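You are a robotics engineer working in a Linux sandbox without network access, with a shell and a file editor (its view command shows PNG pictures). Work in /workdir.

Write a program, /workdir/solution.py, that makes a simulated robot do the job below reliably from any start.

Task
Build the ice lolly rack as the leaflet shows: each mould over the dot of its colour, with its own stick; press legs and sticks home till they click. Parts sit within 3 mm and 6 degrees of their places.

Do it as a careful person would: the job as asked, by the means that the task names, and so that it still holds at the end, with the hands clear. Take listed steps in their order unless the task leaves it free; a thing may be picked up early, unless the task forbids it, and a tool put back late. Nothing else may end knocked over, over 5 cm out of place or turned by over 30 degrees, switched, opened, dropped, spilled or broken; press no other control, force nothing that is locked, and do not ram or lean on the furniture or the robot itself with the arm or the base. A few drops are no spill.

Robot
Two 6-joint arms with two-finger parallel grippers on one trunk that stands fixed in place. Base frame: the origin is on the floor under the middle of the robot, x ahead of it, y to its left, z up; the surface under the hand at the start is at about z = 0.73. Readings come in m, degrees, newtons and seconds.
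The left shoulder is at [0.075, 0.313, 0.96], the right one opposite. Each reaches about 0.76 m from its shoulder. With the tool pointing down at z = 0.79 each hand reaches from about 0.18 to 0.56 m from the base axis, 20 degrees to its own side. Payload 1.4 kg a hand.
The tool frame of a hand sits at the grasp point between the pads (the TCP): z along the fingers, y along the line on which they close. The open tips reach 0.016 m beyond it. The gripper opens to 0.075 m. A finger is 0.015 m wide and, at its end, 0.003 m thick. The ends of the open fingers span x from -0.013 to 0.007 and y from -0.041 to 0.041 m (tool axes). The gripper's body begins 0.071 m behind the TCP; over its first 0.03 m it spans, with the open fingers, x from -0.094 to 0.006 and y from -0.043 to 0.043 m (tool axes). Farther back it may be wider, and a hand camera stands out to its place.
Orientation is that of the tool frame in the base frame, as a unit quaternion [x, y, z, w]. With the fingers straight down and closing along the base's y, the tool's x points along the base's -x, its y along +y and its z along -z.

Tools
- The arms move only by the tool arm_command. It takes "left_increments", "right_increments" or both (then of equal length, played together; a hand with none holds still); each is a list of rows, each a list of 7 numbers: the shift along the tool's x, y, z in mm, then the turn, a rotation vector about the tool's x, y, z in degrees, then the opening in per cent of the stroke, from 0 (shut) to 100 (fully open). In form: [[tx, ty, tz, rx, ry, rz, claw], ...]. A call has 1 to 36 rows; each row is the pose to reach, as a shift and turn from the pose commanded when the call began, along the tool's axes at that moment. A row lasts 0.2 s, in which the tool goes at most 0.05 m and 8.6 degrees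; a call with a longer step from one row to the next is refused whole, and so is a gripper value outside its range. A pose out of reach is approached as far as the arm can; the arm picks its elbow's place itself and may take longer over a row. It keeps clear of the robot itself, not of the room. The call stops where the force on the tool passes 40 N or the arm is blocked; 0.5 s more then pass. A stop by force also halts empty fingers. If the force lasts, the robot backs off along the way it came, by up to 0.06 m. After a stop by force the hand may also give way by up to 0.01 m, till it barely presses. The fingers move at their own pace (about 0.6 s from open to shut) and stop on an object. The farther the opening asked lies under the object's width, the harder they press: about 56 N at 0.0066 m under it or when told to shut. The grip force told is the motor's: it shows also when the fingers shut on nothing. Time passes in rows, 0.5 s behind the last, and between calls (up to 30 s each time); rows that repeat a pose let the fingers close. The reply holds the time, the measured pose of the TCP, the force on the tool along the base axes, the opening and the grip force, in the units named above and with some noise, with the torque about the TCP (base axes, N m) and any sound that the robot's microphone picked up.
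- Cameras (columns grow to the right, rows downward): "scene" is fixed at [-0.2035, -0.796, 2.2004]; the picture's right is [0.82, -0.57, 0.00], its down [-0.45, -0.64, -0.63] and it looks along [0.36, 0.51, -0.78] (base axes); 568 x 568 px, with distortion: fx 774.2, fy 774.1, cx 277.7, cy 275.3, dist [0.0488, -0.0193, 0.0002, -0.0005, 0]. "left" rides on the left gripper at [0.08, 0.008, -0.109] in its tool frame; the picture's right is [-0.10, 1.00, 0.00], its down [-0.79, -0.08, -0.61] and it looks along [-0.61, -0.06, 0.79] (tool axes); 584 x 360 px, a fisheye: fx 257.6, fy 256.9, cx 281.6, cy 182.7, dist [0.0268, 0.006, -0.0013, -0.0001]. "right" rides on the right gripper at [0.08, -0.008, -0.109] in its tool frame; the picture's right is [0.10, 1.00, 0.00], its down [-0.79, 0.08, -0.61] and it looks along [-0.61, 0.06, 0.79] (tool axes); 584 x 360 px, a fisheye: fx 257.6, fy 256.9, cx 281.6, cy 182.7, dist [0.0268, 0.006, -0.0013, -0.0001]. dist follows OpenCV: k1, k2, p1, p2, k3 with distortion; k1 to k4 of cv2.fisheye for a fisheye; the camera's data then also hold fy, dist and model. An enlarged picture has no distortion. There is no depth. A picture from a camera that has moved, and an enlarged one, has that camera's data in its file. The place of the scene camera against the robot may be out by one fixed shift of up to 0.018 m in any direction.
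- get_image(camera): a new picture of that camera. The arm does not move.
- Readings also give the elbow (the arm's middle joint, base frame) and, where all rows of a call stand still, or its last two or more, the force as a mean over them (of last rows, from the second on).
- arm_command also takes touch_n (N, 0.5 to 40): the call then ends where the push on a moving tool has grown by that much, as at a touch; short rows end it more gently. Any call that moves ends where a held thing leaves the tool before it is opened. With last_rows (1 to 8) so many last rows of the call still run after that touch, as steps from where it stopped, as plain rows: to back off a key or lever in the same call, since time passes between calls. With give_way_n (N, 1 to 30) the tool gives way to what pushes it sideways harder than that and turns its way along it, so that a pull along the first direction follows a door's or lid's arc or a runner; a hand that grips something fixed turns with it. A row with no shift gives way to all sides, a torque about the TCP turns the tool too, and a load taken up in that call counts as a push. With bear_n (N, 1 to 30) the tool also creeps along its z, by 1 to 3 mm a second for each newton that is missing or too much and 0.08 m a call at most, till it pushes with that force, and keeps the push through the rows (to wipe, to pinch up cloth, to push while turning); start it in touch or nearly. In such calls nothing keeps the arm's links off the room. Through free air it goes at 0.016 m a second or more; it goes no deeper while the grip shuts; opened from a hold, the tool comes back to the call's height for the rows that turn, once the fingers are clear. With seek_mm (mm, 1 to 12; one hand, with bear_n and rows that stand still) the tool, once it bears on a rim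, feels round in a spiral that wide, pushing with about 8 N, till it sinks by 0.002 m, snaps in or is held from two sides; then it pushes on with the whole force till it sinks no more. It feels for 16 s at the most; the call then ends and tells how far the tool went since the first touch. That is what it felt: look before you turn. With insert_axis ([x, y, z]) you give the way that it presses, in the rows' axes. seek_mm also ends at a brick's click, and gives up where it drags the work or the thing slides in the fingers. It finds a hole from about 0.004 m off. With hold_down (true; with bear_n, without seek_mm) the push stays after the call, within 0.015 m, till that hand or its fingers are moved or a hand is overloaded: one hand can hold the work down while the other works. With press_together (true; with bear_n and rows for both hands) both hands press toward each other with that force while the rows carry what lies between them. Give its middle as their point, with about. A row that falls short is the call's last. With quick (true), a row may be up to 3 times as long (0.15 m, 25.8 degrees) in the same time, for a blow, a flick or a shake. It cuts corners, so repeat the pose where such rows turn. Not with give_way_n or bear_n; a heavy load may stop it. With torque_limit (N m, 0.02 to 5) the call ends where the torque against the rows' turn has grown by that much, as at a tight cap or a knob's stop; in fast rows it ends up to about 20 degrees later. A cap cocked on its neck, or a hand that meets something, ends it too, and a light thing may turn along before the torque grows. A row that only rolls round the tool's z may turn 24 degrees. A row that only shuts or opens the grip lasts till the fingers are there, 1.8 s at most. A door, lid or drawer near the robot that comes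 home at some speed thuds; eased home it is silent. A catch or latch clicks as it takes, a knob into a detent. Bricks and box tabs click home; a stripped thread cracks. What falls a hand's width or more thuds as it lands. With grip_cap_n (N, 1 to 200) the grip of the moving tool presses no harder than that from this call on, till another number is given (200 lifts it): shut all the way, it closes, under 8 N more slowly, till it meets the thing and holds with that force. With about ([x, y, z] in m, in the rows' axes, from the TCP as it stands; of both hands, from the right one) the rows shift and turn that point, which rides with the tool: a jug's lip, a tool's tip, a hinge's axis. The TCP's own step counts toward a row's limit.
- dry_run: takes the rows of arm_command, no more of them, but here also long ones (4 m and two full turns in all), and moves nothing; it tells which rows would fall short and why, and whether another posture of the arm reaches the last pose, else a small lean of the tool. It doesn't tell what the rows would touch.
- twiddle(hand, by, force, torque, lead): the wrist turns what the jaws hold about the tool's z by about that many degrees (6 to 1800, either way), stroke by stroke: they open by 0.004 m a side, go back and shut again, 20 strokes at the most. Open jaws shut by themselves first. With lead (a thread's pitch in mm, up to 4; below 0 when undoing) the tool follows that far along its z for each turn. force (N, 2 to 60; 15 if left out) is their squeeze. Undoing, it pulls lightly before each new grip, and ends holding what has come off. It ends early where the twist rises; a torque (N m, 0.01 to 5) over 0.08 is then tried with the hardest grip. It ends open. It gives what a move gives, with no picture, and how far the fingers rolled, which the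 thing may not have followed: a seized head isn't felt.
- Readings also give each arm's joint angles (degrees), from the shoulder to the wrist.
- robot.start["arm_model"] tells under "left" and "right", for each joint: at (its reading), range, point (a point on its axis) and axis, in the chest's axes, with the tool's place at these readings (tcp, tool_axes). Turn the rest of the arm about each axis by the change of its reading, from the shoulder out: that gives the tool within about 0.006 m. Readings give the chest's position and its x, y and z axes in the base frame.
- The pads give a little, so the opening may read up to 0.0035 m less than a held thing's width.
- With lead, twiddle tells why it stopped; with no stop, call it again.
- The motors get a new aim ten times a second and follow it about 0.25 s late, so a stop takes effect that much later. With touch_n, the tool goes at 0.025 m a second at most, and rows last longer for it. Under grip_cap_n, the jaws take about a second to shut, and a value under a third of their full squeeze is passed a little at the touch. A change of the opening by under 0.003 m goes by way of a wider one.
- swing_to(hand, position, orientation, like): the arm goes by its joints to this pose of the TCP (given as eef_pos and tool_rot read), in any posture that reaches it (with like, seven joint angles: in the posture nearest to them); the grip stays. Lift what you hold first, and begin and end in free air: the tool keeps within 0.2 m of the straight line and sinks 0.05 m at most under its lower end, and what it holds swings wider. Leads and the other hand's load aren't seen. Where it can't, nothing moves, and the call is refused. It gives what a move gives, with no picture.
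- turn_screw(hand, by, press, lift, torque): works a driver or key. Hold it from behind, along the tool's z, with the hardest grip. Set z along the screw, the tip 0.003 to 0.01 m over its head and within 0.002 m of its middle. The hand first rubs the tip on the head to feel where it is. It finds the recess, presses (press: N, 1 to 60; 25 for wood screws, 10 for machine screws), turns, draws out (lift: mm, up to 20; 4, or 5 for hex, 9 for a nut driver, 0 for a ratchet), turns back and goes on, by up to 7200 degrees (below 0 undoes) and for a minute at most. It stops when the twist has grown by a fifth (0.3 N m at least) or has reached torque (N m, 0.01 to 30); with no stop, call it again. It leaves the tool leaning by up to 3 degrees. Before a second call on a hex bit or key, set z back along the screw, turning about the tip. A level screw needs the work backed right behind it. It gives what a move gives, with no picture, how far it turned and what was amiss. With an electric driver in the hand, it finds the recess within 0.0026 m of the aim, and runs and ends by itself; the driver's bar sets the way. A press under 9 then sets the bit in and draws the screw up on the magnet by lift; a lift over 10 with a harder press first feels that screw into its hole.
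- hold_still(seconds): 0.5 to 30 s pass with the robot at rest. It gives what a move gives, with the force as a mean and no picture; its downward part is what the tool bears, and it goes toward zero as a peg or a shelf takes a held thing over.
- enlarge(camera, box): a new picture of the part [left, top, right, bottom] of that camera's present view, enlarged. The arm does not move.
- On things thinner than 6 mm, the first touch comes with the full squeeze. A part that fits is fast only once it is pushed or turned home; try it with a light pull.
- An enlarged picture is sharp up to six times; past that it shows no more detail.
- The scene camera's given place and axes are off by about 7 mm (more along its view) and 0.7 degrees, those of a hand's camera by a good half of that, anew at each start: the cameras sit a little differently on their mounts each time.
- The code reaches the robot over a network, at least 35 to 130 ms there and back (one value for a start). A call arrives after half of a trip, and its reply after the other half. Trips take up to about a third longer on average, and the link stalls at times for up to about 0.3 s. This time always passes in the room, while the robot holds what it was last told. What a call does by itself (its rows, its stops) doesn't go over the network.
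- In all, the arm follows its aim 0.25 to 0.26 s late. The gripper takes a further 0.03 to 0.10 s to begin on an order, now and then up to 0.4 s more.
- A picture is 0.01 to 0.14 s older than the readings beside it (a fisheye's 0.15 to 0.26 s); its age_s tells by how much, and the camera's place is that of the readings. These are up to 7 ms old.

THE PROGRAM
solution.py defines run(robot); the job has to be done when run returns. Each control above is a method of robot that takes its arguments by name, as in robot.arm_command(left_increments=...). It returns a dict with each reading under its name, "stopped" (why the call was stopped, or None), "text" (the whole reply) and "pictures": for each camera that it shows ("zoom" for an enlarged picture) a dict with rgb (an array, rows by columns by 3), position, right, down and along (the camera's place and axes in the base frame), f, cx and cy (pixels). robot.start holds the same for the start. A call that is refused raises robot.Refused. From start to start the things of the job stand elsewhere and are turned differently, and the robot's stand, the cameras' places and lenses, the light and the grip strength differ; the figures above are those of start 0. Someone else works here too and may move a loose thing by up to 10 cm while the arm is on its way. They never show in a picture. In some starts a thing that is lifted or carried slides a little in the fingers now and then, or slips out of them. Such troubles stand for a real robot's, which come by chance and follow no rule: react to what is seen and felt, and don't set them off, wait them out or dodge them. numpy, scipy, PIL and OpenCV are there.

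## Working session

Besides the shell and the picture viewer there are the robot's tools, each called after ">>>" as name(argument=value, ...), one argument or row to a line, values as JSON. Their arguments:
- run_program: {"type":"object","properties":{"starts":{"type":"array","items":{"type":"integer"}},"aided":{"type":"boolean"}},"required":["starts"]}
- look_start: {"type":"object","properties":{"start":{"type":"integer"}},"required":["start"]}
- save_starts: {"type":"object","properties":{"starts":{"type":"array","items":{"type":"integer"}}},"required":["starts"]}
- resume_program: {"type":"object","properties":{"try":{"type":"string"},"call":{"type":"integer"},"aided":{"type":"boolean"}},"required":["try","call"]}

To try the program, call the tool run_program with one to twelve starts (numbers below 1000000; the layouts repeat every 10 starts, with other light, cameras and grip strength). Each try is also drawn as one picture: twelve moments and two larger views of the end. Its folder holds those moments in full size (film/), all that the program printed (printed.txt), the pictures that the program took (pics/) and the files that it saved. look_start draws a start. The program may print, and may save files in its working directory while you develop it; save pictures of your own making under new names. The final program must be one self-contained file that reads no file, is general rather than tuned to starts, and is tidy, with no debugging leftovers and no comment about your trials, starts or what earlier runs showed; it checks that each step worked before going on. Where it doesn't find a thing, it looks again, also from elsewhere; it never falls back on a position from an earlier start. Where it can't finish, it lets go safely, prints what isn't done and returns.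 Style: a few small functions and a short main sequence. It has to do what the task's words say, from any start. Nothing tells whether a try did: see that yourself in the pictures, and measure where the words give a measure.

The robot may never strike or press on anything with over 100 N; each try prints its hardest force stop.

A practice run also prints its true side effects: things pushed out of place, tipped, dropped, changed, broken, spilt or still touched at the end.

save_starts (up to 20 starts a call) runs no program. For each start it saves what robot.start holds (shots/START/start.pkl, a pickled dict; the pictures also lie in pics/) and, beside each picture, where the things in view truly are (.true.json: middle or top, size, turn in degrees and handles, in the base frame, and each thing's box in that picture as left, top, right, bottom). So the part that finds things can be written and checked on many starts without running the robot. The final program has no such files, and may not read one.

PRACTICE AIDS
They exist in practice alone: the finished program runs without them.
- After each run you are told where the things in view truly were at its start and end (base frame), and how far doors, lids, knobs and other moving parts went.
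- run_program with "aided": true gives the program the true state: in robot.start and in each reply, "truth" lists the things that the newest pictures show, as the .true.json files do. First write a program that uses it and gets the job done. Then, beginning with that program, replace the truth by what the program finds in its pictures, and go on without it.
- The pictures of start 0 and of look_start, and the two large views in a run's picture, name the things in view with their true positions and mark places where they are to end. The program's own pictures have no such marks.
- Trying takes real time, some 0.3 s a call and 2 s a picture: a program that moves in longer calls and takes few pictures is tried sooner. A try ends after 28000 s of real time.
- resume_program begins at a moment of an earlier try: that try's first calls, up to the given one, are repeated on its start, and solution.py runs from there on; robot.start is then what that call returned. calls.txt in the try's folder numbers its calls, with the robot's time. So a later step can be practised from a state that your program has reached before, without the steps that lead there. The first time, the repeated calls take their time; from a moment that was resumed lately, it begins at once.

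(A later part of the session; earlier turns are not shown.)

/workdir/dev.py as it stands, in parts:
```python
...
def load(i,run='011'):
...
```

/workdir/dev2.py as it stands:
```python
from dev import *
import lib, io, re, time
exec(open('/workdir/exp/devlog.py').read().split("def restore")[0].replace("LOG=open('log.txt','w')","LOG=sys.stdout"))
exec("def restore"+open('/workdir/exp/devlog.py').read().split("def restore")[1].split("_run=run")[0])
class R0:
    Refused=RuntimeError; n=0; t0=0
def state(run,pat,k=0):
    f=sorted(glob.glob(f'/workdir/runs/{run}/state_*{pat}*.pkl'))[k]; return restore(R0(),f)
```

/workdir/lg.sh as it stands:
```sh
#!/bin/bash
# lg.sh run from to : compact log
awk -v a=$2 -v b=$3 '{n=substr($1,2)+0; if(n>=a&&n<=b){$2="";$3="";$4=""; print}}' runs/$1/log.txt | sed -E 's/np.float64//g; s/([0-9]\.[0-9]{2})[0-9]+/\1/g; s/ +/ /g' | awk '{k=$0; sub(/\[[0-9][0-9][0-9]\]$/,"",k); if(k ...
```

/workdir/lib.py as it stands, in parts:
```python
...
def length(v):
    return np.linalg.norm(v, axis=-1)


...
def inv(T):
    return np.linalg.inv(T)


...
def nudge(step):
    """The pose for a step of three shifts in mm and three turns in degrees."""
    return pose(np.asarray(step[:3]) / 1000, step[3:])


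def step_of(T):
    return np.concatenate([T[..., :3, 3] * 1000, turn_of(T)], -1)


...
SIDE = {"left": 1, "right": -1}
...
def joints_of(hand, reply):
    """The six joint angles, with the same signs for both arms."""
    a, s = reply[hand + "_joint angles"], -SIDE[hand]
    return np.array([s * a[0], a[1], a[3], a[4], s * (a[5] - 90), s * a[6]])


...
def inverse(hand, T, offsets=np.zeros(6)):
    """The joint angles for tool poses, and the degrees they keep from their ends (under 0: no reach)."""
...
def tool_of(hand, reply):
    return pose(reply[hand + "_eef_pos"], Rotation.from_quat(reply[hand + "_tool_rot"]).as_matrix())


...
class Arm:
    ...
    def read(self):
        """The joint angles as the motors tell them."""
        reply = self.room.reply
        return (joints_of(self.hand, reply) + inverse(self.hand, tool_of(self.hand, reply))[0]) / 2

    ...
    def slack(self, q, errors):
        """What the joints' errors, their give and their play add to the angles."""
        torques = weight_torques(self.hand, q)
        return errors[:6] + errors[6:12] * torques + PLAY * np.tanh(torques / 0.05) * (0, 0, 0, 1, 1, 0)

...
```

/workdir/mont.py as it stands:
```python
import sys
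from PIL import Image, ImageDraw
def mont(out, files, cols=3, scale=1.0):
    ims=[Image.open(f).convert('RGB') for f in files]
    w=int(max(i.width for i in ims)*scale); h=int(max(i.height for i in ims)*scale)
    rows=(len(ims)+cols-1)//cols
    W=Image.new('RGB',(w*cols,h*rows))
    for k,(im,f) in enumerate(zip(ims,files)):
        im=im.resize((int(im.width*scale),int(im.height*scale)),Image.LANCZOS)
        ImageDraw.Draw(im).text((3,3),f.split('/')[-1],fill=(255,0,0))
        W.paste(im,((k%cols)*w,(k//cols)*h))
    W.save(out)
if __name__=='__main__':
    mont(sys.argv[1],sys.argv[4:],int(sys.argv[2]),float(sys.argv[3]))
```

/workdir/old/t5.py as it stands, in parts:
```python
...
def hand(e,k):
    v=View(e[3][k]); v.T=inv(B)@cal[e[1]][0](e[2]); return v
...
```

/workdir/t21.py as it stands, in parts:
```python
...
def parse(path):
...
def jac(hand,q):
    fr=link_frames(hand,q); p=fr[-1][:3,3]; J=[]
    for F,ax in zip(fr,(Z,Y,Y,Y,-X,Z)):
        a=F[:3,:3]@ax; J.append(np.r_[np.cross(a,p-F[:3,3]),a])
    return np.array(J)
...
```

```bash
cd /workdir && awk '/^## (646|647|648|649|650|651|652|653|654) /{p=1} /^## 655 /{p=0} p' runs/021_start35/replies.txt | grep -vE "^(left|chest|$| $)" | cut -c1-170; cat t21.py | head -40
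```

```text
## 646 hold_still {'seconds': 0.5} 
 t: 1108.7
right_eef_pos: [0.173, -0.4585, 1.068]
right_tool_rot: [0.51, 0.844, -0.073, 0.15]
right_force: [0.2, -0.1, -0.2]
right_mean force: [0.01, 0.12, -0.63]
right_torque: [0.03, 0.01, 0.05]
right_opening: 0.0321
right_grip_force: 0.1
right_joint angles: [-55.6, -20.7, 0.0, 100.5, 81.1, 90.5, 6.6]
right_elbow: [0.0175, -0.2385, 1.2077]
## 647 enlarge {'camera': 'left', 'box': [208, 9, 316, 158]} 
## 648 arm_command {'left_increments': (3, [-0.0, 0.0, 0.0, -0.0, 0.0, 0.0, 48.027])} 
 t: 1112.1
right_eef_pos: [0.173, -0.4585, 1.068]
right_tool_rot: [0.51, 0.844, -0.073, 0.15]
right_force: [0.1, 0.5, -0.9]
right_mean force: [0.1, 0.04, -0.61]
right_torque: [0.0, 0.0, 0.03]
right_opening: 0.0321
right_grip_force: 0.1
right_joint angles: [-55.6, -20.7, 0.0, 100.5, 81.1, 90.5, 6.6]
right_elbow: [0.0175, -0.2385, 1.2077]
## 649 arm_command {'left_increments': (8, [-16.759, -22.734, -21.05, -23.844, 8.078, -41.413, 48.027])} 
 t: 1114.3
right_eef_pos: [0.173, -0.4585, 1.068]
right_tool_rot: [0.51, 0.844, -0.073, 0.15]
right_force: [0.7, 0.9, -0.4]
right_torque: [-0.02, 0.04, 0.01]
right_opening: 0.0321
right_grip_force: 0.0
right_joint angles: [-55.6, -20.7, 0.0, 100.5, 81.1, 90.5, 6.6]
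right_elbow: [0.0175, -0.2385, 1.2077]
## 650 hold_still {'seconds': 0.5} 
 t: 1115.3
right_eef_pos: [0.173, -0.4586, 1.0681]
right_tool_rot: [0.51, 0.844, -0.073, 0.15]
right_force: [-0.4, -0.1, -0.1]
right_mean force: [0.07, -0.14, -0.75]
right_torque: [0.0, 0.02, -0.01]
right_opening: 0.0321
right_grip_force: 0.1
right_joint angles: [-55.6, -20.7, 0.0, 100.5, 81.1, 90.5, 6.6]
right_elbow: [0.0175, -0.2385, 1.2077]
## 651 enlarge {'camera': 'left', 'box': [255, 20, 319, 153]} 
## 652 arm_command {'left_increments': (10, [-5.448, -0.263, 61.092, -0.996, -1.285, 0.368, 48.027])} 
 t: 1118.0
right_eef_pos: [0.173, -0.4586, 1.0681]
right_tool_rot: [0.51, 0.844, -0.073, 0.15]
right_force: [0.1, 0.1, -0.6]
right_torque: [-0.05, -0.04, -0.05]
right_opening: 0.0321
right_grip_force: 0.2
right_joint angles: [-55.6, -20.7, 0.0, 100.5, 81.1, 90.5, 6.6]
right_elbow: [0.0175, -0.2385, 1.2077]
## 653 arm_command {'left_increments': (3, [0.0, 0.0, 0.0, -0.0, 0.0, -0.0, 48.027])} 
 t: 1119.2
right_eef_pos: [0.173, -0.4586, 1.0681]
right_tool_rot: [0.51, 0.844, -0.073, 0.15]
right_force: [-0.3, 0.1, 0.3]
right_mean force: [-0.01, 0.04, -0.43]
right_torque: [-0.03, 0.01, 0.02]
right_opening: 0.0321
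right_grip_force: 0.0
right_joint angles: [-55.6, -20.7, 0.0, 100.5, 81.1, 90.5, 6.6]
right_elbow: [0.0175, -0.2385, 1.2077]
## 654 arm_command {'left_increments': (11, [-0.776, 2.644, -64.763, -0.04, 0.165, 0.06, 48.027])} 
 t: 1121.9
right_eef_pos: [0.173, -0.4586, 1.0681]
right_tool_rot: [0.51, 0.844, -0.073, 0.15]
right_force: [0.9, 0.0, 0.0]
right_torque: [-0.03, -0.01, -0.02]
right_opening: 0.0321
right_grip_force: 0.1
right_joint angles: [-55.6, -20.7, 0.0, 100.5, 81.1, 90.5, 6.6]
right_elbow: [0.0175, -0.2385, 1.2077]
from dev import *
import re, ast
def parse(path):
    out=[]
    for blk in open(path).read().split('## ')[1:]:
        head,*lines=blk.split('\n'); n,name,args=head.split(' ',2); d={'n':int(n),'name':name,'args':ast.literal_eval(args.strip())}
        for l in lines:
            if ': ' in l:
                k,v=l.strip().split(': ',1)
                try: d[k]=ast.literal_eval(v)
                except Exception: d[k]=v
        out.append(d)
    return out
def jac(hand,q):
    fr=link_frames(hand,q); p=fr[-1][:3,3]; J=[]
    for F,ax in zip(fr,(Z,Y,Y,Y,-X,Z)):
        a=F[:3,:3]@ax; J.append(np.r_[np.cross(a,p-F[:3,3]),a])
    return np.array(J)
if __name__=='__main__':
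    R=parse('runs/013_start7/replies.txt')
    print(R[0].keys())
    ims=[]
    for hand in SIDE:
        C=tool_of(hand,R[0]) if hand+'_increments' not in R[0]['args'] else None
        rows=[]; cmd=np.eye(4); 
        for d in R:
            if d['name']=='arm_command' and hand+'_increments' in d['args']:
                if 'bear_n' in d['args']: break
                cmd=cmd@nudge(d['args'][hand+'_increments'][1][:6])
            if hand+'_eef_pos' in d and (d['name']=='hold_still' or hand+'_increments' in d['args']): rows.append((d,cmd.copy()))
        hs=[(d,c) for d,c in rows if d['name']=='hold_still']
        Ts=np.array([tool_of(hand,d) for d,c in hs]); cs=np.array([c for d,c in hs])
        e=np.array([step_of(T@inv(c)) for T,c in zip(Ts,cs)])
        print(hand,len(hs)); print(e[::4])
```

View /workdir/runs/021_start35/n103.jpg

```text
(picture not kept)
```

```bash
cd /workdir && cat > t42.py <<'E'
from dev import *
from t21 import parse
import re
for s in (30,31,32,33,35,36,37,38):
    R={d['n']:d for d in parse(f'runs/021_start{s}/replies.txt')}
    L=open(f'runs/021_start{s}/log.txt').read().splitlines()
    for i,l in enumerate(L):
        if ' pre-grasp ' in l and i+1<len(L) and 'gripped' in L[i+1]:
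            n=int(l.split()[0][1:]); d=R[n+1]; hand=[h for h in SIDE if h+'_increments' in d['args']][0]
            b=R[n-1]; row=d['args'][hand+'_increments'][1]
            aim=tool_of(hand,b)@nudge(row[:6]); T=tool_of(hand,d)
            lag=step_of(inv(T)@aim); ql=inverse(hand,aim)[0]-inverse(hand,T)[0]
            miss=any('have missed' in x for x in L[i+1:i+3])
            if miss or length(lag[:3])>4.5: print(s,n,hand[0],'MISS' if miss else '    ','%.1f'%length(lag[:3]),ql.round(2),np.array(d[hand+'_force']))
E
OMP_NUM_THREADS=1 python3 t42.py
```

```text
30 495 l      5.0 [ 0.21  0.9  -0.66 -0.27  0.37  0.31] [-3.1  0.5 -0.1]
31 446 r      4.7 [-0.15 -0.42  1.23 -0.45 -0.01 -0.14] [-1.6 -2.2  0. ]
31 589 r MISS 6.5 [ 0.26  0.2   0.54 -0.33  0.08 -0.03] [-1.8 -2.7  0.9]
31 630 r MISS 4.8 [ 0.17  0.34  0.45 -0.61  0.23  0.12] [-0.7 -0.8  0.9]
31 789 l MISS 6.0 [-0.18  0.83 -0.68  0.28 -0.01 -0.33] [-1.9 -0.7  1.4]
31 803 l MISS 19.1 [-0.19 -2.07  7.37 -3.86 -0.11 -0.4 ] [2.9 0.4 0.5]
31 947 r      5.9 [-0.05  0.76 -0.2  -0.43  0.12  0.12] [-2.7 -1.   1.1]
32 441 l MISS 6.5 [-0.22  0.7  -0.05 -0.3  -0.15 -0.57] [0.  0.9 0.8]
32 459 r MISS 1.0 [ 0.08 -0.32  0.74 -0.97  0.29  0.38] [-11.   -5.1  -0.4]
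32 831 l      4.5 [ 0.05  0.67 -0.38  0.21  0.11 -0.06] [-1.9  0.2  0.9]
33 595 r      5.1 [-0.41  0.64 -0.86  0.12 -0.12 -0.34] [-2.2 -1.5 -2.3]
33 727 r MISS 5.6 [-0.2  -0.5   1.33 -0.07 -0.01 -0.15] [4.6 7.  0.7]
33 827 r      4.7 [ 0.4  -0.37  0.25 -0.48  0.27  0.49] [-0.5 -1.8  0.6]
33 990 r MISS 12.6 [ 1.05  2.26  0.15 -2.55  1.47 -0.14] [-6.5 -3.3 11.1]
33 1180 r MISS 24.3 [ 0.85  4.7  -0.09 -6.82  4.29  0.98] [-13.4  -7.6  23.9]
35 651 l MISS 5.8 [-0.08  0.43  0.45 -0.73  0.03 -0.28] [-2.8  0.2  0.9]
35 684 r MISS 6.1 [ 0.06  0.39  0.13  0.6   0.38 -0.24] [-0.9 -1.6  0.7]
35 903 l MISS 7.0 [-0.02  1.2  -0.83  0.01 -0.12 -0.09] [-2.4 -0.4 -0.4]
35 918 l MISS 8.0 [-0.13  0.56  0.56 -0.67 -0.08 -0.31] [-3.6  0.3 -0.6]
35 934 l MISS 7.4 [-0.17  0.76 -0.17  0.28 -0.35 -0.17] [-2.7  0.2  0. ]
35 949 l MISS 7.0 [-0.29  0.76  0.04 -0.74 -0.44 -0.49] [-5.8 -0.8 -0.3]
35 963 l MISS 6.4 [-0.21  0.75 -0.11 -0.35 -0.37 -0.3 ] [-2.1 -0.1 -0.3]
35 978 l MISS 6.6 [-0.19  0.6   0.2  -0.53  0.01 -0.25] [-2.6 -0.2  0.4]
35 992 l      4.8 [-0.11  0.2   0.69 -0.87 -0.34 -0.43] [-2.6  0.6  0.8]
36 508 r      4.7 [-0.26  0.02  0.54 -0.18 -0.14 -0.19] [-1.7 -3.1 -0.5]
36 549 l MISS 7.1 [-0.38  0.27  0.99 -1.23 -0.52 -0.63] [-3.6 -0.3  0.7]
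36 563 l MISS 6.3 [ 0.08  1.03 -0.55  0.02 -0.07 -0.44] [-1.  -0.8 -0.1]
36 684 l MISS 5.9 [ 0.03  0.5   0.41 -1.26 -0.1  -0.2 ] [-3.  -0.6 -0.3]
36 1059 l      4.8 [ 0.43  0.   -0.75  0.88 -0.    0.06] [-0.6  1.3  0.5]
37 877 l      4.6 [-0.17  0.79 -0.04 -0.1  -0.16  0.15] [-0.7 -0.2  1.4]
37 1238 l      4.9 [-0.21  0.72 -0.84  0.94 -0.6  -0.2 ] [-1.2  1.8  0.3]
38 375 l MISS 7.2 [-0.16  0.82 -0.25 -0.06 -0.11 -0.37] [-3.6  1.4 -0.6]
38 581 r MISS 7.1 [-0.15 -0.53 -0.26  0.51  0.07  0.03] [10.6 11.  -4.4]
38 751 l MISS 7.5 [-0.14  1.36 -1.12 -0.07 -0.18 -0.63] [-0.4  0.1  0.2]
38 766 l MISS 7.3 [-0.06 -0.44  2.39 -1.79  0.13  0.06] [ 6.5  0.6 -1. ]
38 861 l MISS 6.8 [-0.05  0.52  0.29 -0.37 -0.15 -0.4 ] [-2.2 -0.2  0.5]
38 1015 l MISS 2.0 [ 0.15 -0.11  0.52 -0.56  0.07  0.43] [-3.4 -0.1  0.8]
38 1047 r MISS 9.0 [-0.07 -0.9   0.52 -0.84 -0.1  -0.03] [ 2.9  2.1 -0.4]
```

```bash
cd /workdir && ./lg.sh 021_start34 60 90 | tail -8; cat > t43.py <<'E'
from dev import *
from t21 import parse
run,a,b=sys.argv[1],int(sys.argv[2]),int(sys.argv[3])
R={d['n']:d for d in parse(f'runs/{run}/replies.txt')}; prev=None
for n in range(a-3,b+1):
    if n not in R: break
    d=R[n]
    if n>=a:
      hs=[h for h in SIDE if h+'_increments' in d['args']]
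      if hs and prev:
        hand=hs[0]; k,row=d['args'][hand+'_increments']; aim=tool_of(hand,prev)@nudge(row[:6]); T=tool_of(hand,d)
        print(n,hand[0],k,'move',np.array(row).round(0),'lag %.1f'%length(step_of(inv(T)@aim)[:3]),(inverse(hand,aim)[0]-inverse(hand,T)[0]).round(1),'q',joints_of(hand,d).round(0),'F',np.array(d[hand+'_force']),'at',np.array(d[hand+'_eef_pos']).round(3),d.get('heard',''))
      else: print(n,d['name'])
    if 'left_eef_pos' in d: prev=d
E
OMP_NUM_THREADS=1 python3 t43.py 021_start34 70 84 | sed -E 's/ +/ /g'
```

```text
#75 sight right 1 [37.63 5.63 14.88 0.45 -6.7 -0.23]
#78 sight right 1 [-4.65 -2.69 -1.29 -0.19 0.18 0.12]
70 l 18 move [-128. 311. -322. -16. -37. 73. 5.] lag 4.5 [-0.6 -0.2 -0.6 1.1 -0.8 -0.9] q [ 56. -20. 100. 80. 1. 0.] F [-0.3 -1.1 -3.2] at [0.18 0.46 1.07] 
71 l 1 move [-0. -0. 0. -0. 0. 0. 5.] lag 0.1 [-0.1 -0. 0. -0. -0.1 0. ] q [ 56. -20. 100. 80. 1. 1.] F [0. 0.3 0.3] at [0.18 0.46 1.07] 
72 r 18 move [129. 420. 36. -25. 28. -10. 100.] lag 6.3 [ 0.1 1.7 -1.8 0.4 -0.4 0. ] q [ 11. 26. 74. 65. -18. 53.] F [ 0.4 -0.4 2.1] at [ 0.46 -0.14 0.99] 
73 r 3 move [ 34. 28. 30. 0. 4. -0. 100.] lag 1.5 [-0.1 -0.4 0.6 -0.2 -0.2 0.1] q [ 17. 30. 72. 63. -19. 58.] F [-2.6 -0.8 -1.4] at [ 0.45 -0.09 0.98] 
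74 hold_still
75 enlarge
76 r 8 move [-16. 51. 5. -1. -4. 48. 100.] lag 1.6 [ 0.3 -0.5 0.5 -0.1 0.8 0.3] q [ 19. 34. 65. 65. -15. 109.] F [-3. -1. -0.8] at [ 0.5 -0.06 0.99] 
77 hold_still
78 enlarge
79 r 6 move [ 1. 3. 31. 5. -0. -34. 100.] lag 20.0 [ 0. 0.5 -0.4 5.1 -0.1 -0.3] q [ 20. 53. 35. 75. -14. 75.] F [-12.4 -3.1 -4.4] at [ 0.53 -0.04 0.97] 
80 r 18 move [-183. -342. -257. 4. -32. -4. 100.] lag 22.6 [-1.5 -4. 10.4 -9.7 -4.3 0.7] q [-35. -1. 82. 75. -3. 20.] F [ 3.9 -1.5 4.9] at [ 0.33 -0.45 1.08] 
81 r 6 move [ 55. -126. -40. 12. -5. -2. 100.] lag 2.2 [-0.3 0.6 -0.6 0.4 0.2 -0.2] q [-54. -21. 100. 75. 1. -1.] F [1. 0.6 1.2] at [ 0.19 -0.48 1.08] 
```

```bash
cd /workdir && ls runs/021_start34/film runs/021_start34/pics | tail -30; tail -5 runs/021_start34/calls.txt; awk '/^## (78|79|80) /{p=1} /^## 81 /{p=0} p' runs/021_start34/replies.txt | grep -vE "^(left|chest|$| $)" | cut -c1-200
```

```text
038_zoom.json
038_zoom.png
042_zoom.json
042_zoom.png
047_zoom.json
047_zoom.png
050_zoom.json
050_zoom.png
055_left.json
055_left.png
059_left.json
059_left.png
062_left.json
062_left.png
066_left.json
066_left.png
069_left.json
069_left.png
073_left.json
073_left.png
077_left.json
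077_left.png
080_left.json
080_left.png
084_left.json
084_left.png
092_zoom.json
092_zoom.png
095_zoom.json
095_zoom.png
77 112.5 s hold_still
78 112.6 s enlarge
79 114.9 s arm_command
80 119.1 s arm_command
81 120.9 s arm_command
## 78 enlarge {'camera': 'right', 'box': [205, 0, 348, 216]} 
## 79 arm_command {'right_increments': (6, [1.065, 3.316, 30.791, 5.238, -0.252, -33.502, 100.0])} 
 t: 114.9
right_eef_pos: [0.5265, -0.0404, 0.9693]
right_tool_rot: [0.438, 0.878, 0.191, 0.004]
right_force: [-12.4, -3.1, -4.4]
right_torque: [0.19, -0.61, -0.06]
right_opening: 0.0748
right_grip_force: 0.1
right_joint angles: [20.2, 52.9, 0.0, 35.2, 75.2, 75.5, 75.4]
right_elbow: [0.2751, -0.2197, 1.12]
right joints allow a turn about the tool's z of: [40.0, -10.0]
## 80 arm_command {'right_increments': (18, [-182.705, -342.222, -257.211, 4.118, -32.183, -3.715, 100.0])} 
 t: 119.1
right_eef_pos: [0.325, -0.4538, 1.084]
right_tool_rot: [0.441, 0.874, 0.0, 0.205]
right_force: [3.9, -1.5, 4.9]
right_torque: [0.08, 0.02, -0.01]
right_opening: 0.0748
right_grip_force: 0.0
right_joint angles: [-34.6, -1.1, 0.0, 82.5, 75.1, 86.8, 19.7]
right_elbow: [0.071, -0.3071, 1.2253]
right joints allow a turn about the tool's z of: [100.0, -140.0]
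```

```bash
cd /workdir && cat > t44.py <<'E'
from dev import *
from t21 import parse, jac
# joint torques for all calls with a large reading
for s in range(30,40):
    R=parse(f'runs/021_start{s}/replies.txt')
    for d in R:
        for hand in SIDE:
            if hand+'_increments' in d['args'] and hand+'_force' in d:
                q=joints_of(hand,d); tau=jac(hand,q)@np.r_[d[hand+'_force'],d[hand+'_torque']]
                if np.abs(tau[3:]).max()>0.7 and s in map(int,sys.argv[1:]): print(s,d['n'],hand[0],q.round(0),tau.round(1),np.array(d[hand+'_eef_pos']).round(2))
E
OMP_NUM_THREADS=1 python3 t44.py 34 32 38 39 | sed -E 's/ +/ /g' | head -70
```

```text
32 2 l [-49. 26. 63. 78. -15. -48.] [ 0.5 -1.2 -2.5 -1.9 -0.3 -0.1] [ 0.33 -0. 1.02]
32 5 l [-33. 49. 43. 76. 13. -70.] [-0.3 1.1 1.6 1.3 -0.1 0.4] [ 0.44 -0.04 0.96]
32 14 l [-49. 9. 106. 34. -6. 13.] [ 0.1 0.1 1. 0.8 0. -0.1] [0.34 0.02 0.94]
32 18 l [-21. 44. 50. 79. 34. 84.] [-1.4 1.7 3. 2.5 0.1 -0.4] [0.48 0.08 0.95]
32 24 l [-34. 5. 119. 19. 11. -80.] [-0. -0.1 -1.5 -1. -0.2 -0.2] [0.36 0.01 0.95]
32 28 l [-30. 53. 34. 80. 21. 11.] [-0.2 1. 1. 0.7 -0.1 -0.1] [0.45 0.01 0.95]
32 41 l [-64. 46. 60. 78. -8. 78.] [-0.1 -0.2 -0.8 -0.8 -0.1 0.2] [ 0.31 -0.06 0.9 ]
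32 44 l [-56. 49. 54. 69. -21. 94.] [-0.5 -0.6 -1.4 -1.2 0. 0.3] [ 0.43 -0.06 0.93]
32 47 l [-43. 60. 37. 60. -19. 104.] [ 0.7 0.7 1. 0.8 -0.1 -0.2] [ 0.56 -0.03 0.93]
32 59 l [-15. 26. 96. 70. -11. 49.] [-0.3 -0.6 -2. -1.3 -0.1 0.3] [0.37 0.28 0.9 ]
32 62 l [-11. 42. 66. 73. -13. 78.] [ 0.5 0. 0.8 0.8 -0.1 -0.2] [0.5 0.29 0.91]
32 65 l [-12. 62. 33. 76. -21. 102.] [ 1.3 1.4 2. 1.8 -0.1 -0.4] [0.61 0.28 0.91]
32 68 l [36. 4. 80. 76. -5. 30.] [-0.5 0.1 -0.9 -0.9 0.2 0.1] [0.3 0.52 1.07]
32 70 r [ 4. 26. 83. 65. -27. 52.] [ 0.8 0.6 2.1 1.5 0.2 -0.3] [ 0.43 -0.17 0.96]
32 76 r [25. 30. 63. 75. -9. 13.] [-0.2 -0.5 -1.7 -1.5 -0. 0.1] [ 0.41 -0.1 0.99]
32 79 r [ 28. 3. 113. 42. -10. -102.] [-0.3 -0.7 -1.9 -1.2 0.2 -0.2] [ 0.4 -0.13 0.95]
32 101 r [ 20. 30. 70. 76. -18. -86.] [ 0.8 1. 2.6 2.1 -0.3 0.4] [ 0.45 -0.15 0.96]
32 102 r [ 14. 34. 63. 81. -25. -111.] [-0.5 -1.1 -2. -1.5 0.1 -0.2] [ 0.48 -0.16 0.97]
32 109 r [ 40. 46. 58. 77. 15. -96.] [-0.6 1.2 2.8 2.3 -0.2 0.4] [ 0.47 -0.07 0.92]
32 133 r [ -21. 58. 40. 58. 13. -112.] [-0.5 0.6 1.1 1. 0.1 0.2] [ 0.6 -0.59 0.93]
32 136 r [ -21. 40. 72. 55. 20. -110.] [-0.5 1.4 1.9 1.1 -0.2 0.2] [ 0.49 -0.57 0.91]
32 142 r [-30. 33. 90. 52. -15. -60.] [-0.2 -0.7 -1.7 -1.2 0.1 -0.1] [ 0.41 -0.5 0.85]
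32 157 r [ 15. 41. 100. 31. -31. 102.] [ 0.9 0.6 2. 1.2 -0.2 -0.3] [ 0.45 -0.07 0.82]
32 161 l [-18. 34. 91. 46. 52. 96.] [ 1.2 -0.5 -1.3 -0.8 -0.2 0.1] [0.45 0.07 0.88]
32 174 r [ 15. 45. 96. 33. -31. 101.] [ 1. 0.2 1.3 0.8 -0.4 -0.1] [ 0.45 -0.07 0.8 ]
32 176 r [ 15. 46. 96. 32. -31. 100.] [ 0.9 -0.3 1.3 1. -0.3 -0.3] [ 0.45 -0.07 0.8 ]
32 180 r [ 15. 47. 94. 34. -32. 101.] [ 0.1 0.2 1.1 0.8 -0.2 -0.2] [ 0.45 -0.06 0.8 ]
32 208 r [ 13. 48. 94. 32. -34. 100.] [ 2.1 -0.4 0.8 0.8 -0.6 -0. ] [ 0.46 -0.07 0.8 ]
32 215 l [-33. 13. 122. -1. 16. 15.] [ 0.7 -0.4 -1.7 -1. -0.3 0.2] [0.4 0.03 0.89]
32 229 r [ 15. 45. 104. 19. -32. 102.] [-0.8 -1.3 -1.8 -0.7 0.3 0.2] [ 0.45 -0.07 0.79]
32 258 r [ 7. 18. 105. 27. -34. 19.] [ 0.6 0.2 1.7 1.1 -0.2 -0.1] [ 0.45 -0.15 0.93]
32 265 l [-31. 50. 68. 56. -9. -29.] [ 0.4 -0.1 -1.4 -1.5 -0.2 -0.1] [0.45 0.07 0.82]
32 269 l [-31. 51. 68. 54. -8. -29.] [ 0.2 0.3 1.1 1. -0.1 0.1] [0.45 0.06 0.82]
32 271 l [-32. 50. 69. 55. -8. -30.] [ 0.9 -0.5 -1.2 -1. -0.3 -0.1] [0.44 0.06 0.81]
32 272 l [-32. 51. 70. 54. -8. -30.] [ 0.4 1. 2.3 1.8 -0. 0.2] [0.45 0.06 0.81]
32 276 l [-28. 51. 69. 54. 1. -26.] [-0.3 0.8 1.9 1.5 -0.1 0.1] [0.45 0.07 0.81]
32 285 l [ 5. 36. 92. 54. 31. -10.] [-0.3 0.4 1.2 0.8 -0. -0. ] [0.42 0.24 0.86]
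32 291 l [36. -9. 98. 72. -6. -4.] [-0.3 -0.3 -1.3 -1. 0.2 -0.1] [0.26 0.46 1.04]
32 294 r [ 10. 16. 90. 37. -23. -31.] [ 0. 0.2 1.2 1. -0. 0.1] [ 0.51 -0.18 1. ]
32 299 r [ 50. 56. 75. 8. -34. -37.] [ 0.4 0.2 1.2 0.9 -0.3 0.2] [0.38 0.2 0.79]
32 305 r [ 11. 36. 82. 32. -39. -87.] [-1. -0.6 -2. -1.5 0.4 -0.3] [ 0.57 -0.12 0.92]
32 327 l [ 15. 4. 87. 62. 4. -17.] [ 0.2 -0.6 -1.6 -1.1 -0. -0. ] [0.41 0.36 1.05]
32 330 r [ 26. 42. 76. 78. -32. -97.] [ 0.7 0.6 1.6 1.2 -0. 0.2] [ 0.38 -0.09 0.87]
32 344 r [ 32. 47. 62. 66. -13. -63.] [ 0.1 1.6 3.1 2.5 -0.1 0.4] [ 0.46 -0.06 0.87]
32 347 l [-33. -6. 124. 16. -3. -10.] [ 0.5 -0.6 -1.8 -1. -0.2 0.1] [0.38 0.09 0.97]
32 351 r [ 32. 43. 72. 56. -10. -61.] [ 0. -0.8 -2.5 -2.1 -0.1 -0.3] [ 0.46 -0.06 0.86]
32 357 r [ 33. 43. 73. 56. -11. -61.] [ 0.3 1.2 2.9 2.2 -0.2 0.4] [ 0.45 -0.06 0.86]
32 358 r [ 32. 43. 73. 54. -10. -61.] [-0. -0.8 -2.1 -1.7 0.2 -0.3] [ 0.46 -0.06 0.86]
32 359 r [ 33. 43. 74. 55. -10. -61.] [-0.3 1.4 2.9 2.2 0.2 0.4] [ 0.45 -0.06 0.85]
32 361 r [ 32. 44. 72. 56. -10. -61.] [ 0. -0.8 -1.8 -1.4 -0.1 -0.2] [ 0.45 -0.06 0.85]
32 375 r [-35. -4. 87. 79. -6. -20.] [ 0. -0.4 -1.4 -1. 0. -0.1] [ 0.29 -0.45 1.07]
32 386 r [ -3. 22. 77. 32. -30. -16.] [ 0.9 0.7 2.2 1.7 -0.3 0.2] [ 0.57 -0.25 1.05]
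32 391 r [ 5. 29. 72. 25. -33. -18.] [-0.1 0.5 -0.6 -0.7 0.2 -0.1] [ 0.6 -0.17 1.03]
32 400 l [22. 0. 99. 71. 9. 42.] [-0.2 -0.5 -1.4 -1. 0.1 0.1] [0.32 0.4 1. ]
32 414 l [ 2. 35. 87. 47. 54. -35.] [-1.8 0.2 2. 1.3 0.2 0.1] [0.47 0.16 0.94]
32 430 r [-12. -5. 109. 42. 17. 7.] [ 0.2 -0.3 -1.2 -0.9 -0. 0.1] [ 0.39 -0.42 1.01]
32 439 l [-6. 48. 62. 41. 8. 14.] [-0. -0.2 -0.8 -0.8 -0. 0. ] [0.6 0.23 0.88]
32 446 l [-25. 47. 66. 34. 18. 41.] [ 0. -0.1 -1.6 -1.5 -0. 0.1] [0.56 0.04 0.87]
32 449 l [-28. 52. 56. 45. -11. -82.] [ 0.3 -0.8 -1.3 -1. -0.1 -0.1] [0.57 0.02 0.88]
32 450 l [-28. 53. 55. 47. -14. -96.] [ 0.3 -1.9 -3.6 -2.9 -0.1 -0.5] [0.58 0.02 0.89]
32 456 r [ 9. 29. 73. 49. -12. -22.] [-0.3 -0.3 -1.1 -0.9 0.1 -0.1] [ 0.53 -0.21 0.97]
32 457 r [ 30. 46. 64. 39. -16. -28.] [-0.2 1.1 2.4 1.9 0.1 0.2] [ 0.52 -0. 0.89]
32 460 r [ 32. 59. 54. 36. -16. -27.] [ 1.2 1.7 3.3 2.7 -0.4 0.3] [0.54 0.03 0.83]
32 461 r [ 32. 59. 56. 34. -16. -26.] [ 0.1 1.8 2.7 2. -0. 0.2] [0.54 0.03 0.83]
32 462 r [ 32. 58. 56. 34. -16. -26.] [-0.3 0.4 1. 0.9 0. 0.1] [0.54 0.03 0.83]
32 467 r [ 30. 47. 64. 38. -16. -28.] [0.2 1.3 1.7 1.1 0. 0.2] [0.52 0. 0.88]
32 468 r [-23. 5. 87. 63. -8. -14.] [ 0.2 -0.7 -1.9 -1.4 -0.2 0. ] [ 0.39 -0.42 1.04]
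32 478 r [ -0. 15. 77. 25. -12. -16.] [ 0. 0.8 2.1 1.5 -0.1 0.1] [ 0.59 -0.28 1.12]
32 490 l [-15. 9. 99. 29. 10. -16.] [-0. 0.8 1.8 1.1 -0. 0.2] [0.48 0.15 1. ]
32 497 l [-20. 41. 68. 57. 57. -29.] [-2.3 0.1 1.9 1.5 0.3 0.1] [0.42 0. 0.99]Traceback (most recent call last):
  File "/workdir/t44.py", line 10, in <module>
    if np.abs(tau[3:]).max()>0.7 and s in map(int,sys.argv[1:]): print(s,d['n'],hand[0],q.round(0),tau.round(1),np.array(d[hand+'_eef_pos']).round(2))
                                                                 ~~~~~^^^^^^^^^^^^^^^^^^^^^^^^^^^^^^^^^^^^^^^^^^^^^^^^^^^^^^^^^^^^^^^^^^^^^^^^^^^^^^^^
BrokenPipeError: [Errno 32] Broken pipe
```

```bash
cd /workdir && ls runs/021_start34/film; python3 mont.py v/a.png 2 1 $(ls runs/021_start34/film/* | sed -n '11,12p') runs/021_start34/pics/092_zoom.png runs/021_start34/pics/095_zoom.png
```

```text
00_0s.png
01_14s.png
02_20s.png
03_34s.png
04_49s.png
05_60s.png
06_67s.png
07_79s.png
08_91s.png
09_102s.png
10_107s.png
11_121s.png
```

```bash
cd /workdir && cat > t45.py <<'E'
from dev2 import *
from t21 import parse
# the largest and smallest joint readings reached in each run, with that arm's fitted offsets
for s in (30,31,32,33,35,36,37,38,39):
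    R=parse(f'runs/021_start{s}/replies.txt')
    try: room=state(f'021_start{s}','surveyed')
    except Exception: continue
    for arm in room.arms:
        q=np.array([joints_of(arm.hand,d) for d in R if arm.hand+'_eef_pos' in d])
        t=q+arm.slack(q,arm.errors)
        print(s,arm.hand[0],'read max',q.max(0)[3:].round(0),'min',q.min(0)[3:].round(0),'true max',t.max(0)[3:].round(0),'min',t.min(0)[3:].round(0),'off',arm.errors[3:6].round(1))
d=pickle.load(open('shots/4/start.pkl','rb')); print([j['range'] for j in d['arm_model']['right']['joints']] if 'joints' in d['arm_model']['right'] else d['arm_model']['right'])
E
OMP_NUM_THREADS=1 python3 t45.py | sed -E 's/ +/ /g'
```

```text
30 l read max [ 82. 80. 111.] min [ -59. -59. -112.] true max [ 82. 83. 108.] min [ -59. -56. -114.] off [-0.7 2.9 -2.2]
30 r read max [ 85. 46. 110.] min [ -77. -79. -110.] true max [ 88. 45. 109.] min [ -73. -79. -112.] off [ 3.4 -0.2 -1.5]
31 l read max [ 88. 62. 105.] min [ -65. -66. -111.] true max [ 85. 63. 105.] min [ -67. -65. -111.] off [-3.1 0.5 -0.2]
31 r read max [ 82. 58. 111.] min [ -69. -67. -110.] true max [ 81. 55. 111.] min [ -70. -68. -110.] off [-1.6 -1.7 0.3]
32 l read max [ 82. 63. 110.] min [ -49. -47. -110.] true max [ 85. 62. 109.] min [ -45. -47. -111.] off [ 3.1 -0.7 -0.9]
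32 r read max [ 82. 61. 109.] min [ -63. -84. -112.] true max [ 82. 63. 114.] min [ -62. -81. -106.] off [0.6 2.3 5.6]
33 l read max [ 86. 61. 112.] min [ -50. -62. -111.] true max [ 85. 61. 110.] min [ -50. -62. -113.] off [-0.6 -0.1 -1.8]
33 r read max [ 84. 62. 112.] min [ -52. -79. -108.] true max [ 82. 60. 118.] min [ -54. -80. -102.] off [-2.3 -1.2 5.5]
35 l read max [ 82. 75. 107.] min [ -52. -53. -110.] true max [ 84. 76. 107.] min [ -50. -51. -111.] off [ 1.3 1.5 -0.6]
35 r read max [ 86. 69. 116.] min [ -74. -82. -112.] true max [ 85. 67. 109.] min [ -74. -83. -119.] off [-1.2 -0.9 -7.1]
36 l read max [ 84. 77. 108.] min [ -66. -66. -112.] true max [ 83. 74. 109.] min [ -67. -68. -111.] off [-1.7 -2.4 1.4]
36 r read max [ 84. 68. 111.] min [ -68. -77. -112.] true max [ 83. 70. 109.] min [ -68. -74. -115.] off [-0.3 2.2 -2.6]
37 l read max [ 82. 71. 112.] min [ -32. -47. -112.] true max [ 85. 69. 112.] min [ -29. -48. -111.] off [ 2.7 -1.9 0.6]
37 r read max [ 82. 67. 116.] min [ -70. -81. -111.] true max [ 82. 69. 115.] min [ -70. -79. -112.] off [-0.1 2. -1.1]
38 l read max [ 85. 74. 113.] min [ -60. -71. -112.] true max [ 83. 74. 112.] min [ -62. -70. -113.] off [-2.1 0.5 -1.4]
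38 r read max [ 82. 43. 110.] min [ -79. -76. -111.] true max [ 82. 44. 111.] min [ -78. -75. -110.] off [0.4 1.5 0.8]
{'at': [30.79, 15.47, 0.0, 91.81, 72.34, 89.68, 30.82], 'range': [[-148.0, 173.0], [-88.0, 118.0], [0.0, 0.0], [2.0, 175.0], [-88.0, 88.0], [2.0, 178.0], [-118.0, 118.0]], 'point': [[0.06, -0.3, -0.0409], [0.0772, -0.2897, 0.0], [0.0772, -0.2897, 0.0], [0.1377, -0.2537, 0.2544], [0.3539, -0.1248, 0.239], [0.3883, -0.1043, 0.1652], [0.3545, -0.1243, 0.1297]], 'axis': [[0.0, 0.0, 1.0], [-0.512, 0.859, 0.0], [0.0, 0.0, 0.0], [-0.512, 0.859, 0.0], [-0.512, 0.859, 0.0], [-0.859, -0.512, -0.0066], [0.0028, 0.0081, -1.0]], 'slides': [False, False, False, False, False, False, False], 'tcp': [0.3108, -0.1232, -0.0015], 'tool_axes': [[-1.0, 0.0005, -0.0028], [0.0005, 1.0, 0.0081], [0.0028, 0.0081, -1.0]]}
```

```bash
cd /workdir && ./lg.sh 021_start32 518 562 | cut -c1-150; OMP_NUM_THREADS=1 python3 t43.py 021_start32 550 562 | sed -E 's/ +/ /g'; ./lg.sh 021_start38 620 700 | cut -c1-150
```

```text
#518 onto 0.88 [ 0.28 0.06 -0.02 0. -0. 0.05] [-0.09 0.46 0. 0. ] [083]
#518 sits blue mould 0.74 [-0.98 1.1 0.56 -0.11 -0.41 -0.45] [085]
#518 ===== purple mould 0
#526 inspect 0.92 [ 1.77 -0.03 0.96 -0.87 1.04 0.89] [087]
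#526 try right 2.08 [ 0. 0. 13.2 13.31 111.27 3.17 1.72]
#533 pre-grasp 0.99 [-0.27 -1.26 -0.13 -0.31 -0.57 -0.32] [088]
#536 gripped [-0.52 0.85 -0.64 0.18 0.05 0.15] 0.02 0.02
#537 own right 1.40 pass None
#541 watch 0.84 1.92 [-1.03 -0.29 -1.63 -0.72 -0.79 0.75] 0.02 [089]
#545 watch 0.81 1.04 [-1.27 -0.3 0.01 -0.5 1.43 0.8 ] 0.02 [090]
#545 onto 0.65 [-0.74 -1.56 -0.16 0.01 -0. 0.09] [-1.02 0.57 2.35 0.34] [091]
#545 in hand [-1.41 -0.51 -0.15 0.17 1.47 1.03]
#551 entered [ 1.3 0. 59. ] h59.0 [-0. -0.5 -0.3] [0.2, -0.5, 0.4] c2
#552 lowered [1.6 1.6 4.5] h4.5 [ 0.2 -0.2 0.2] [0.3, 0.3, -0.6] c2
#553 HEARD ['heard: pop']
#553 press 3 [-0.6 1.5 1.6] h1.6 [0.2 0.5 0.4] [1.5, 0.6, -0.2] c1
#554 press 5 [-0.5 1.4 1.4] h1.4 [0.3 0.3 0.4] [0.3, -0.2, 3.3] c1
#555 HEARD ['heard: pop']
#555 press 8 [-0.5 1.6 1.3] h1.3 [0.4 0.4 0.4] [-0.6, 0.7, 4.9] c0
#556 press 12 [-0.6 1.6 0.9] h0.9 [0.4 0.4 0.4] [0.6, -0.8, 10.2] c0
#557 STOPPED right stopped in row 5 (right hand): the arm was blocked; the commanded pose is now the measured one 0.02
#557 TROUBLE the right arm was stopped: stopped in row 5 (right hand): the arm was blocked; the commanded pose is now the measured
#558 ===== purple mould 1
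#560 own right 2.41 pass None
#561 TROUBLE something holds the right arm back
#562 ===== purple mould 2
550 r 2 move [ 0. 0. -0. -0. 0. 0. 0.] lag 0.7 [-0.2 -0.1 0.2 -0.1 -0.4 0. ] q [ 28. 5. 142. -35. 24. 4.] F [ 0.3 -0.6 -0.7] at [ 0.46 -0.16 0.93] 
551 r 6 move [16. 1. 6. 0. 0. 0. 0.] lag 3.5 [-0. 0.5 0.1 -0.1 -0.1 0. ] q [ 28. 8. 143. -40. 24. 4.] F [ 0.2 -0.5 0.4] at [ 0.46 -0.16 0.91] 
552 r 10 move [51. 5. 17. -0. 0. 0. 0.] lag 1.0 [ 0.1 0. 0.2 -0.5 0.6 -0.1] q [ 28. 20. 146. -55. 24. 4.] F [ 0.3 0.3 -0.6] at [ 0.46 -0.16 0.86] 
553 r 5 move [21. -3. -6. -0. 5. -2. 0.] lag 18.0 [ 0.2 -0. 0.3 3.9 0. -0.2] q [ 28. 20. 146. -54. 24. 4.] F [ 1.5 0.6 -0.2] at [ 0.46 -0.16 0.85] pop
554 r 5 move [19. -1. -2. -0. 3. -1. 0.] lag 18.4 [-0.2 1.2 0.4 1.7 -0.5 -0.1] q [ 28. 21. 146. -55. 24. 4.] F [ 0.3 -0.2 3.3] at [ 0.46 -0.16 0.85] 
555 r 5 move [25. -2. -4. -0. 5. -2. 0.] lag 24.2 [ 0.1 1. 0.6 3.2 -0.4 -0. ] q [ 28. 21. 146. -54. 24. 4.] F [-0.6 0.7 4.9] at [ 0.46 -0.16 0.85] pop
556 r 5 move [33. -3. -6. -0. 6. -3. 0.] lag 31.1 [-0. 1.3 0.6 4.5 -0.5 0.1] q [ 28. 21. 146. -54. 24. 5.] F [ 0.6 -0.8 10.2] at [ 0.46 -0.16 0.85] 
557 r 5 move [41. -4. -7. -0. 8. -3. 0.] lag 52.7 [ 0. 1.9 0.7 8.6 -1.5 0.3] q [ 28. 21. 147. -57. 24. 4.] F [-0.1 -0.4 1.5] at [ 0.46 -0.16 0.86] 
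558 r 6 move [-38. -3. -12. 0. 0. -0. 0.] lag 15.9 [ 0.1 -1. -0. -2.3 0.8 0. ] q [ 28. 12. 145. -43. 23. 4.] F [-0.1 0.4 -1.7] at [ 0.46 -0.16 0.89] 
559 l 18 move [ -31. 222. -419. -39. -27. -19. 27.] lag 2.1 [ 0.1 -0.2 0.1 0.2 -0.3 0.1] q [ 19. 5. 91. 52. 13. -17.] F [-3. -3. -3.4] at [0.44 0.37 1.04] 
560 l 11 move [ 110. 178. -172. -29. 0. -16. 27.] lag 3.0 [ 0.3 0.5 0.2 -0.3 0.4 0.3] q [ 55. -21. 101. 76. 1. 0.] F [ 0.4 -1.8 -0.7] at [0.18 0.47 1.07] 
561 r 4 move [-39. -4. -15. 0. 1. -1. 0.] lag 1.1 [ 0.1 0. -0.1 -0.1 0.3 -0. ] q [ 28. 4. 140. -28. 23. 4.] F [ 1.7 -0.3 -4.2] at [ 0.46 -0.16 0.93] 
562 r 9 move [-44. -4. -19. -1. 3. -1. 0.] lag 2.6 [-0.1 -0.1 -0. -0.4 0.1 -0. ] q [ 28. -3. 130. -8. 22. 4.] F [ 0.6 0.1 -1.2] at [ 0.46 -0.16 0.97] 
#620 gripped [ 0.34 0.51 0.34 -0.41 -0.34 0.07] 0.02 0.02
#622 own right 1.06 pass None
#625 watch 0.89 2.26 [ 0.55 -0.07 0.92 -0.48 2.09 -0.07] 0.02 [094]
#628 watch 0.80 0.90 [ 0.65 0.05 1.84 -0.97 2.6 -0.01] 0.02 [095]
#628 onto 0.84 [ 0.76 0.12 -0.76 -0.01 -0. 0.18] [-3.58 0.44 3.72 3.69] [096]
#628 in hand [ 0.79 0.67 0.96 -0.55 2.59 -0.33]
#632 entered [ 0.4 0.5 55.8] h55.8 [-0.1 0.1 -0. ] [-0.8, -0.3, 0.1] c1
#633 lowered [-0.3 -0.1 2.9] h2.9 [ 0. 0. -0.1] [0.3, -0.4, 1.9] c1
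#634 HEARD ['heard: pop']
#634 press 3 [-0.3 0.5 1.7] h1.7 [-0. 0.2 0.1] [1.0, 0.2, 1.0] c0
#635 press 5 [-0.6 1.6 1.3] h1.3 [-0. -0. 0.5] [-0.6, -0.8, 5.6] c0
#636 press 8 [-0.8 1.4 1.3] h1.3 [-0.1 -0. 0.6] [0.9, 0.6, 7.7] c0
#637 press 12 [-0.7 1.7 0.2] h0.2 [-0.2 0.2 0.7] [-0.6, -0.6, 13.6] c0
#638 STOPPED right stopped in row 5 (right hand): the arm was blocked; the commanded pose is now the measured one 0.02
#638 TROUBLE the right arm was stopped: stopped in row 5 (right hand): the arm was blocked; the commanded pose is now the measured
#639 ===== purple mould 1
#641 own right 1.11 pass None
#641 TROUBLE the right arm finds no free way
#642 ===== purple mould 2
#662 HEARD ['heard: snap']
#662 press on leg 0 4 [-1.51 1.59 1.72] 1
#663 press on leg 0 8 [-1.46 2.2 0.71] 1
#664 press on leg 0 12 [-1.59 1.98 1.02] 1
#665 press on leg 1.5 6 [-1.43 2.47 0.39] 1
#666 press on leg -1.5 6 [-2.48 -0.28 0.74] 1
#667 press on leg 0 17 [-2.91 1.52 0.99] 1
#668 HEARD ['heard: pop']
#690 HEARD ['heard: snap']
#690 press on leg 0 4 [-1.55 0.61 3.43] 1
#691 press on leg 0 8 [-1.09 1.23 3.46] 1
#692 STOPPED left stopped in row 5 (left hand): the arm was blocked (hand on something outside); the commanded pose is now the mea
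#692 TROUBLE the left arm was stopped: stopped in row 5 (left hand): the arm was blocked (hand on something outside); the commande
#696 ===== purple mould 3
```

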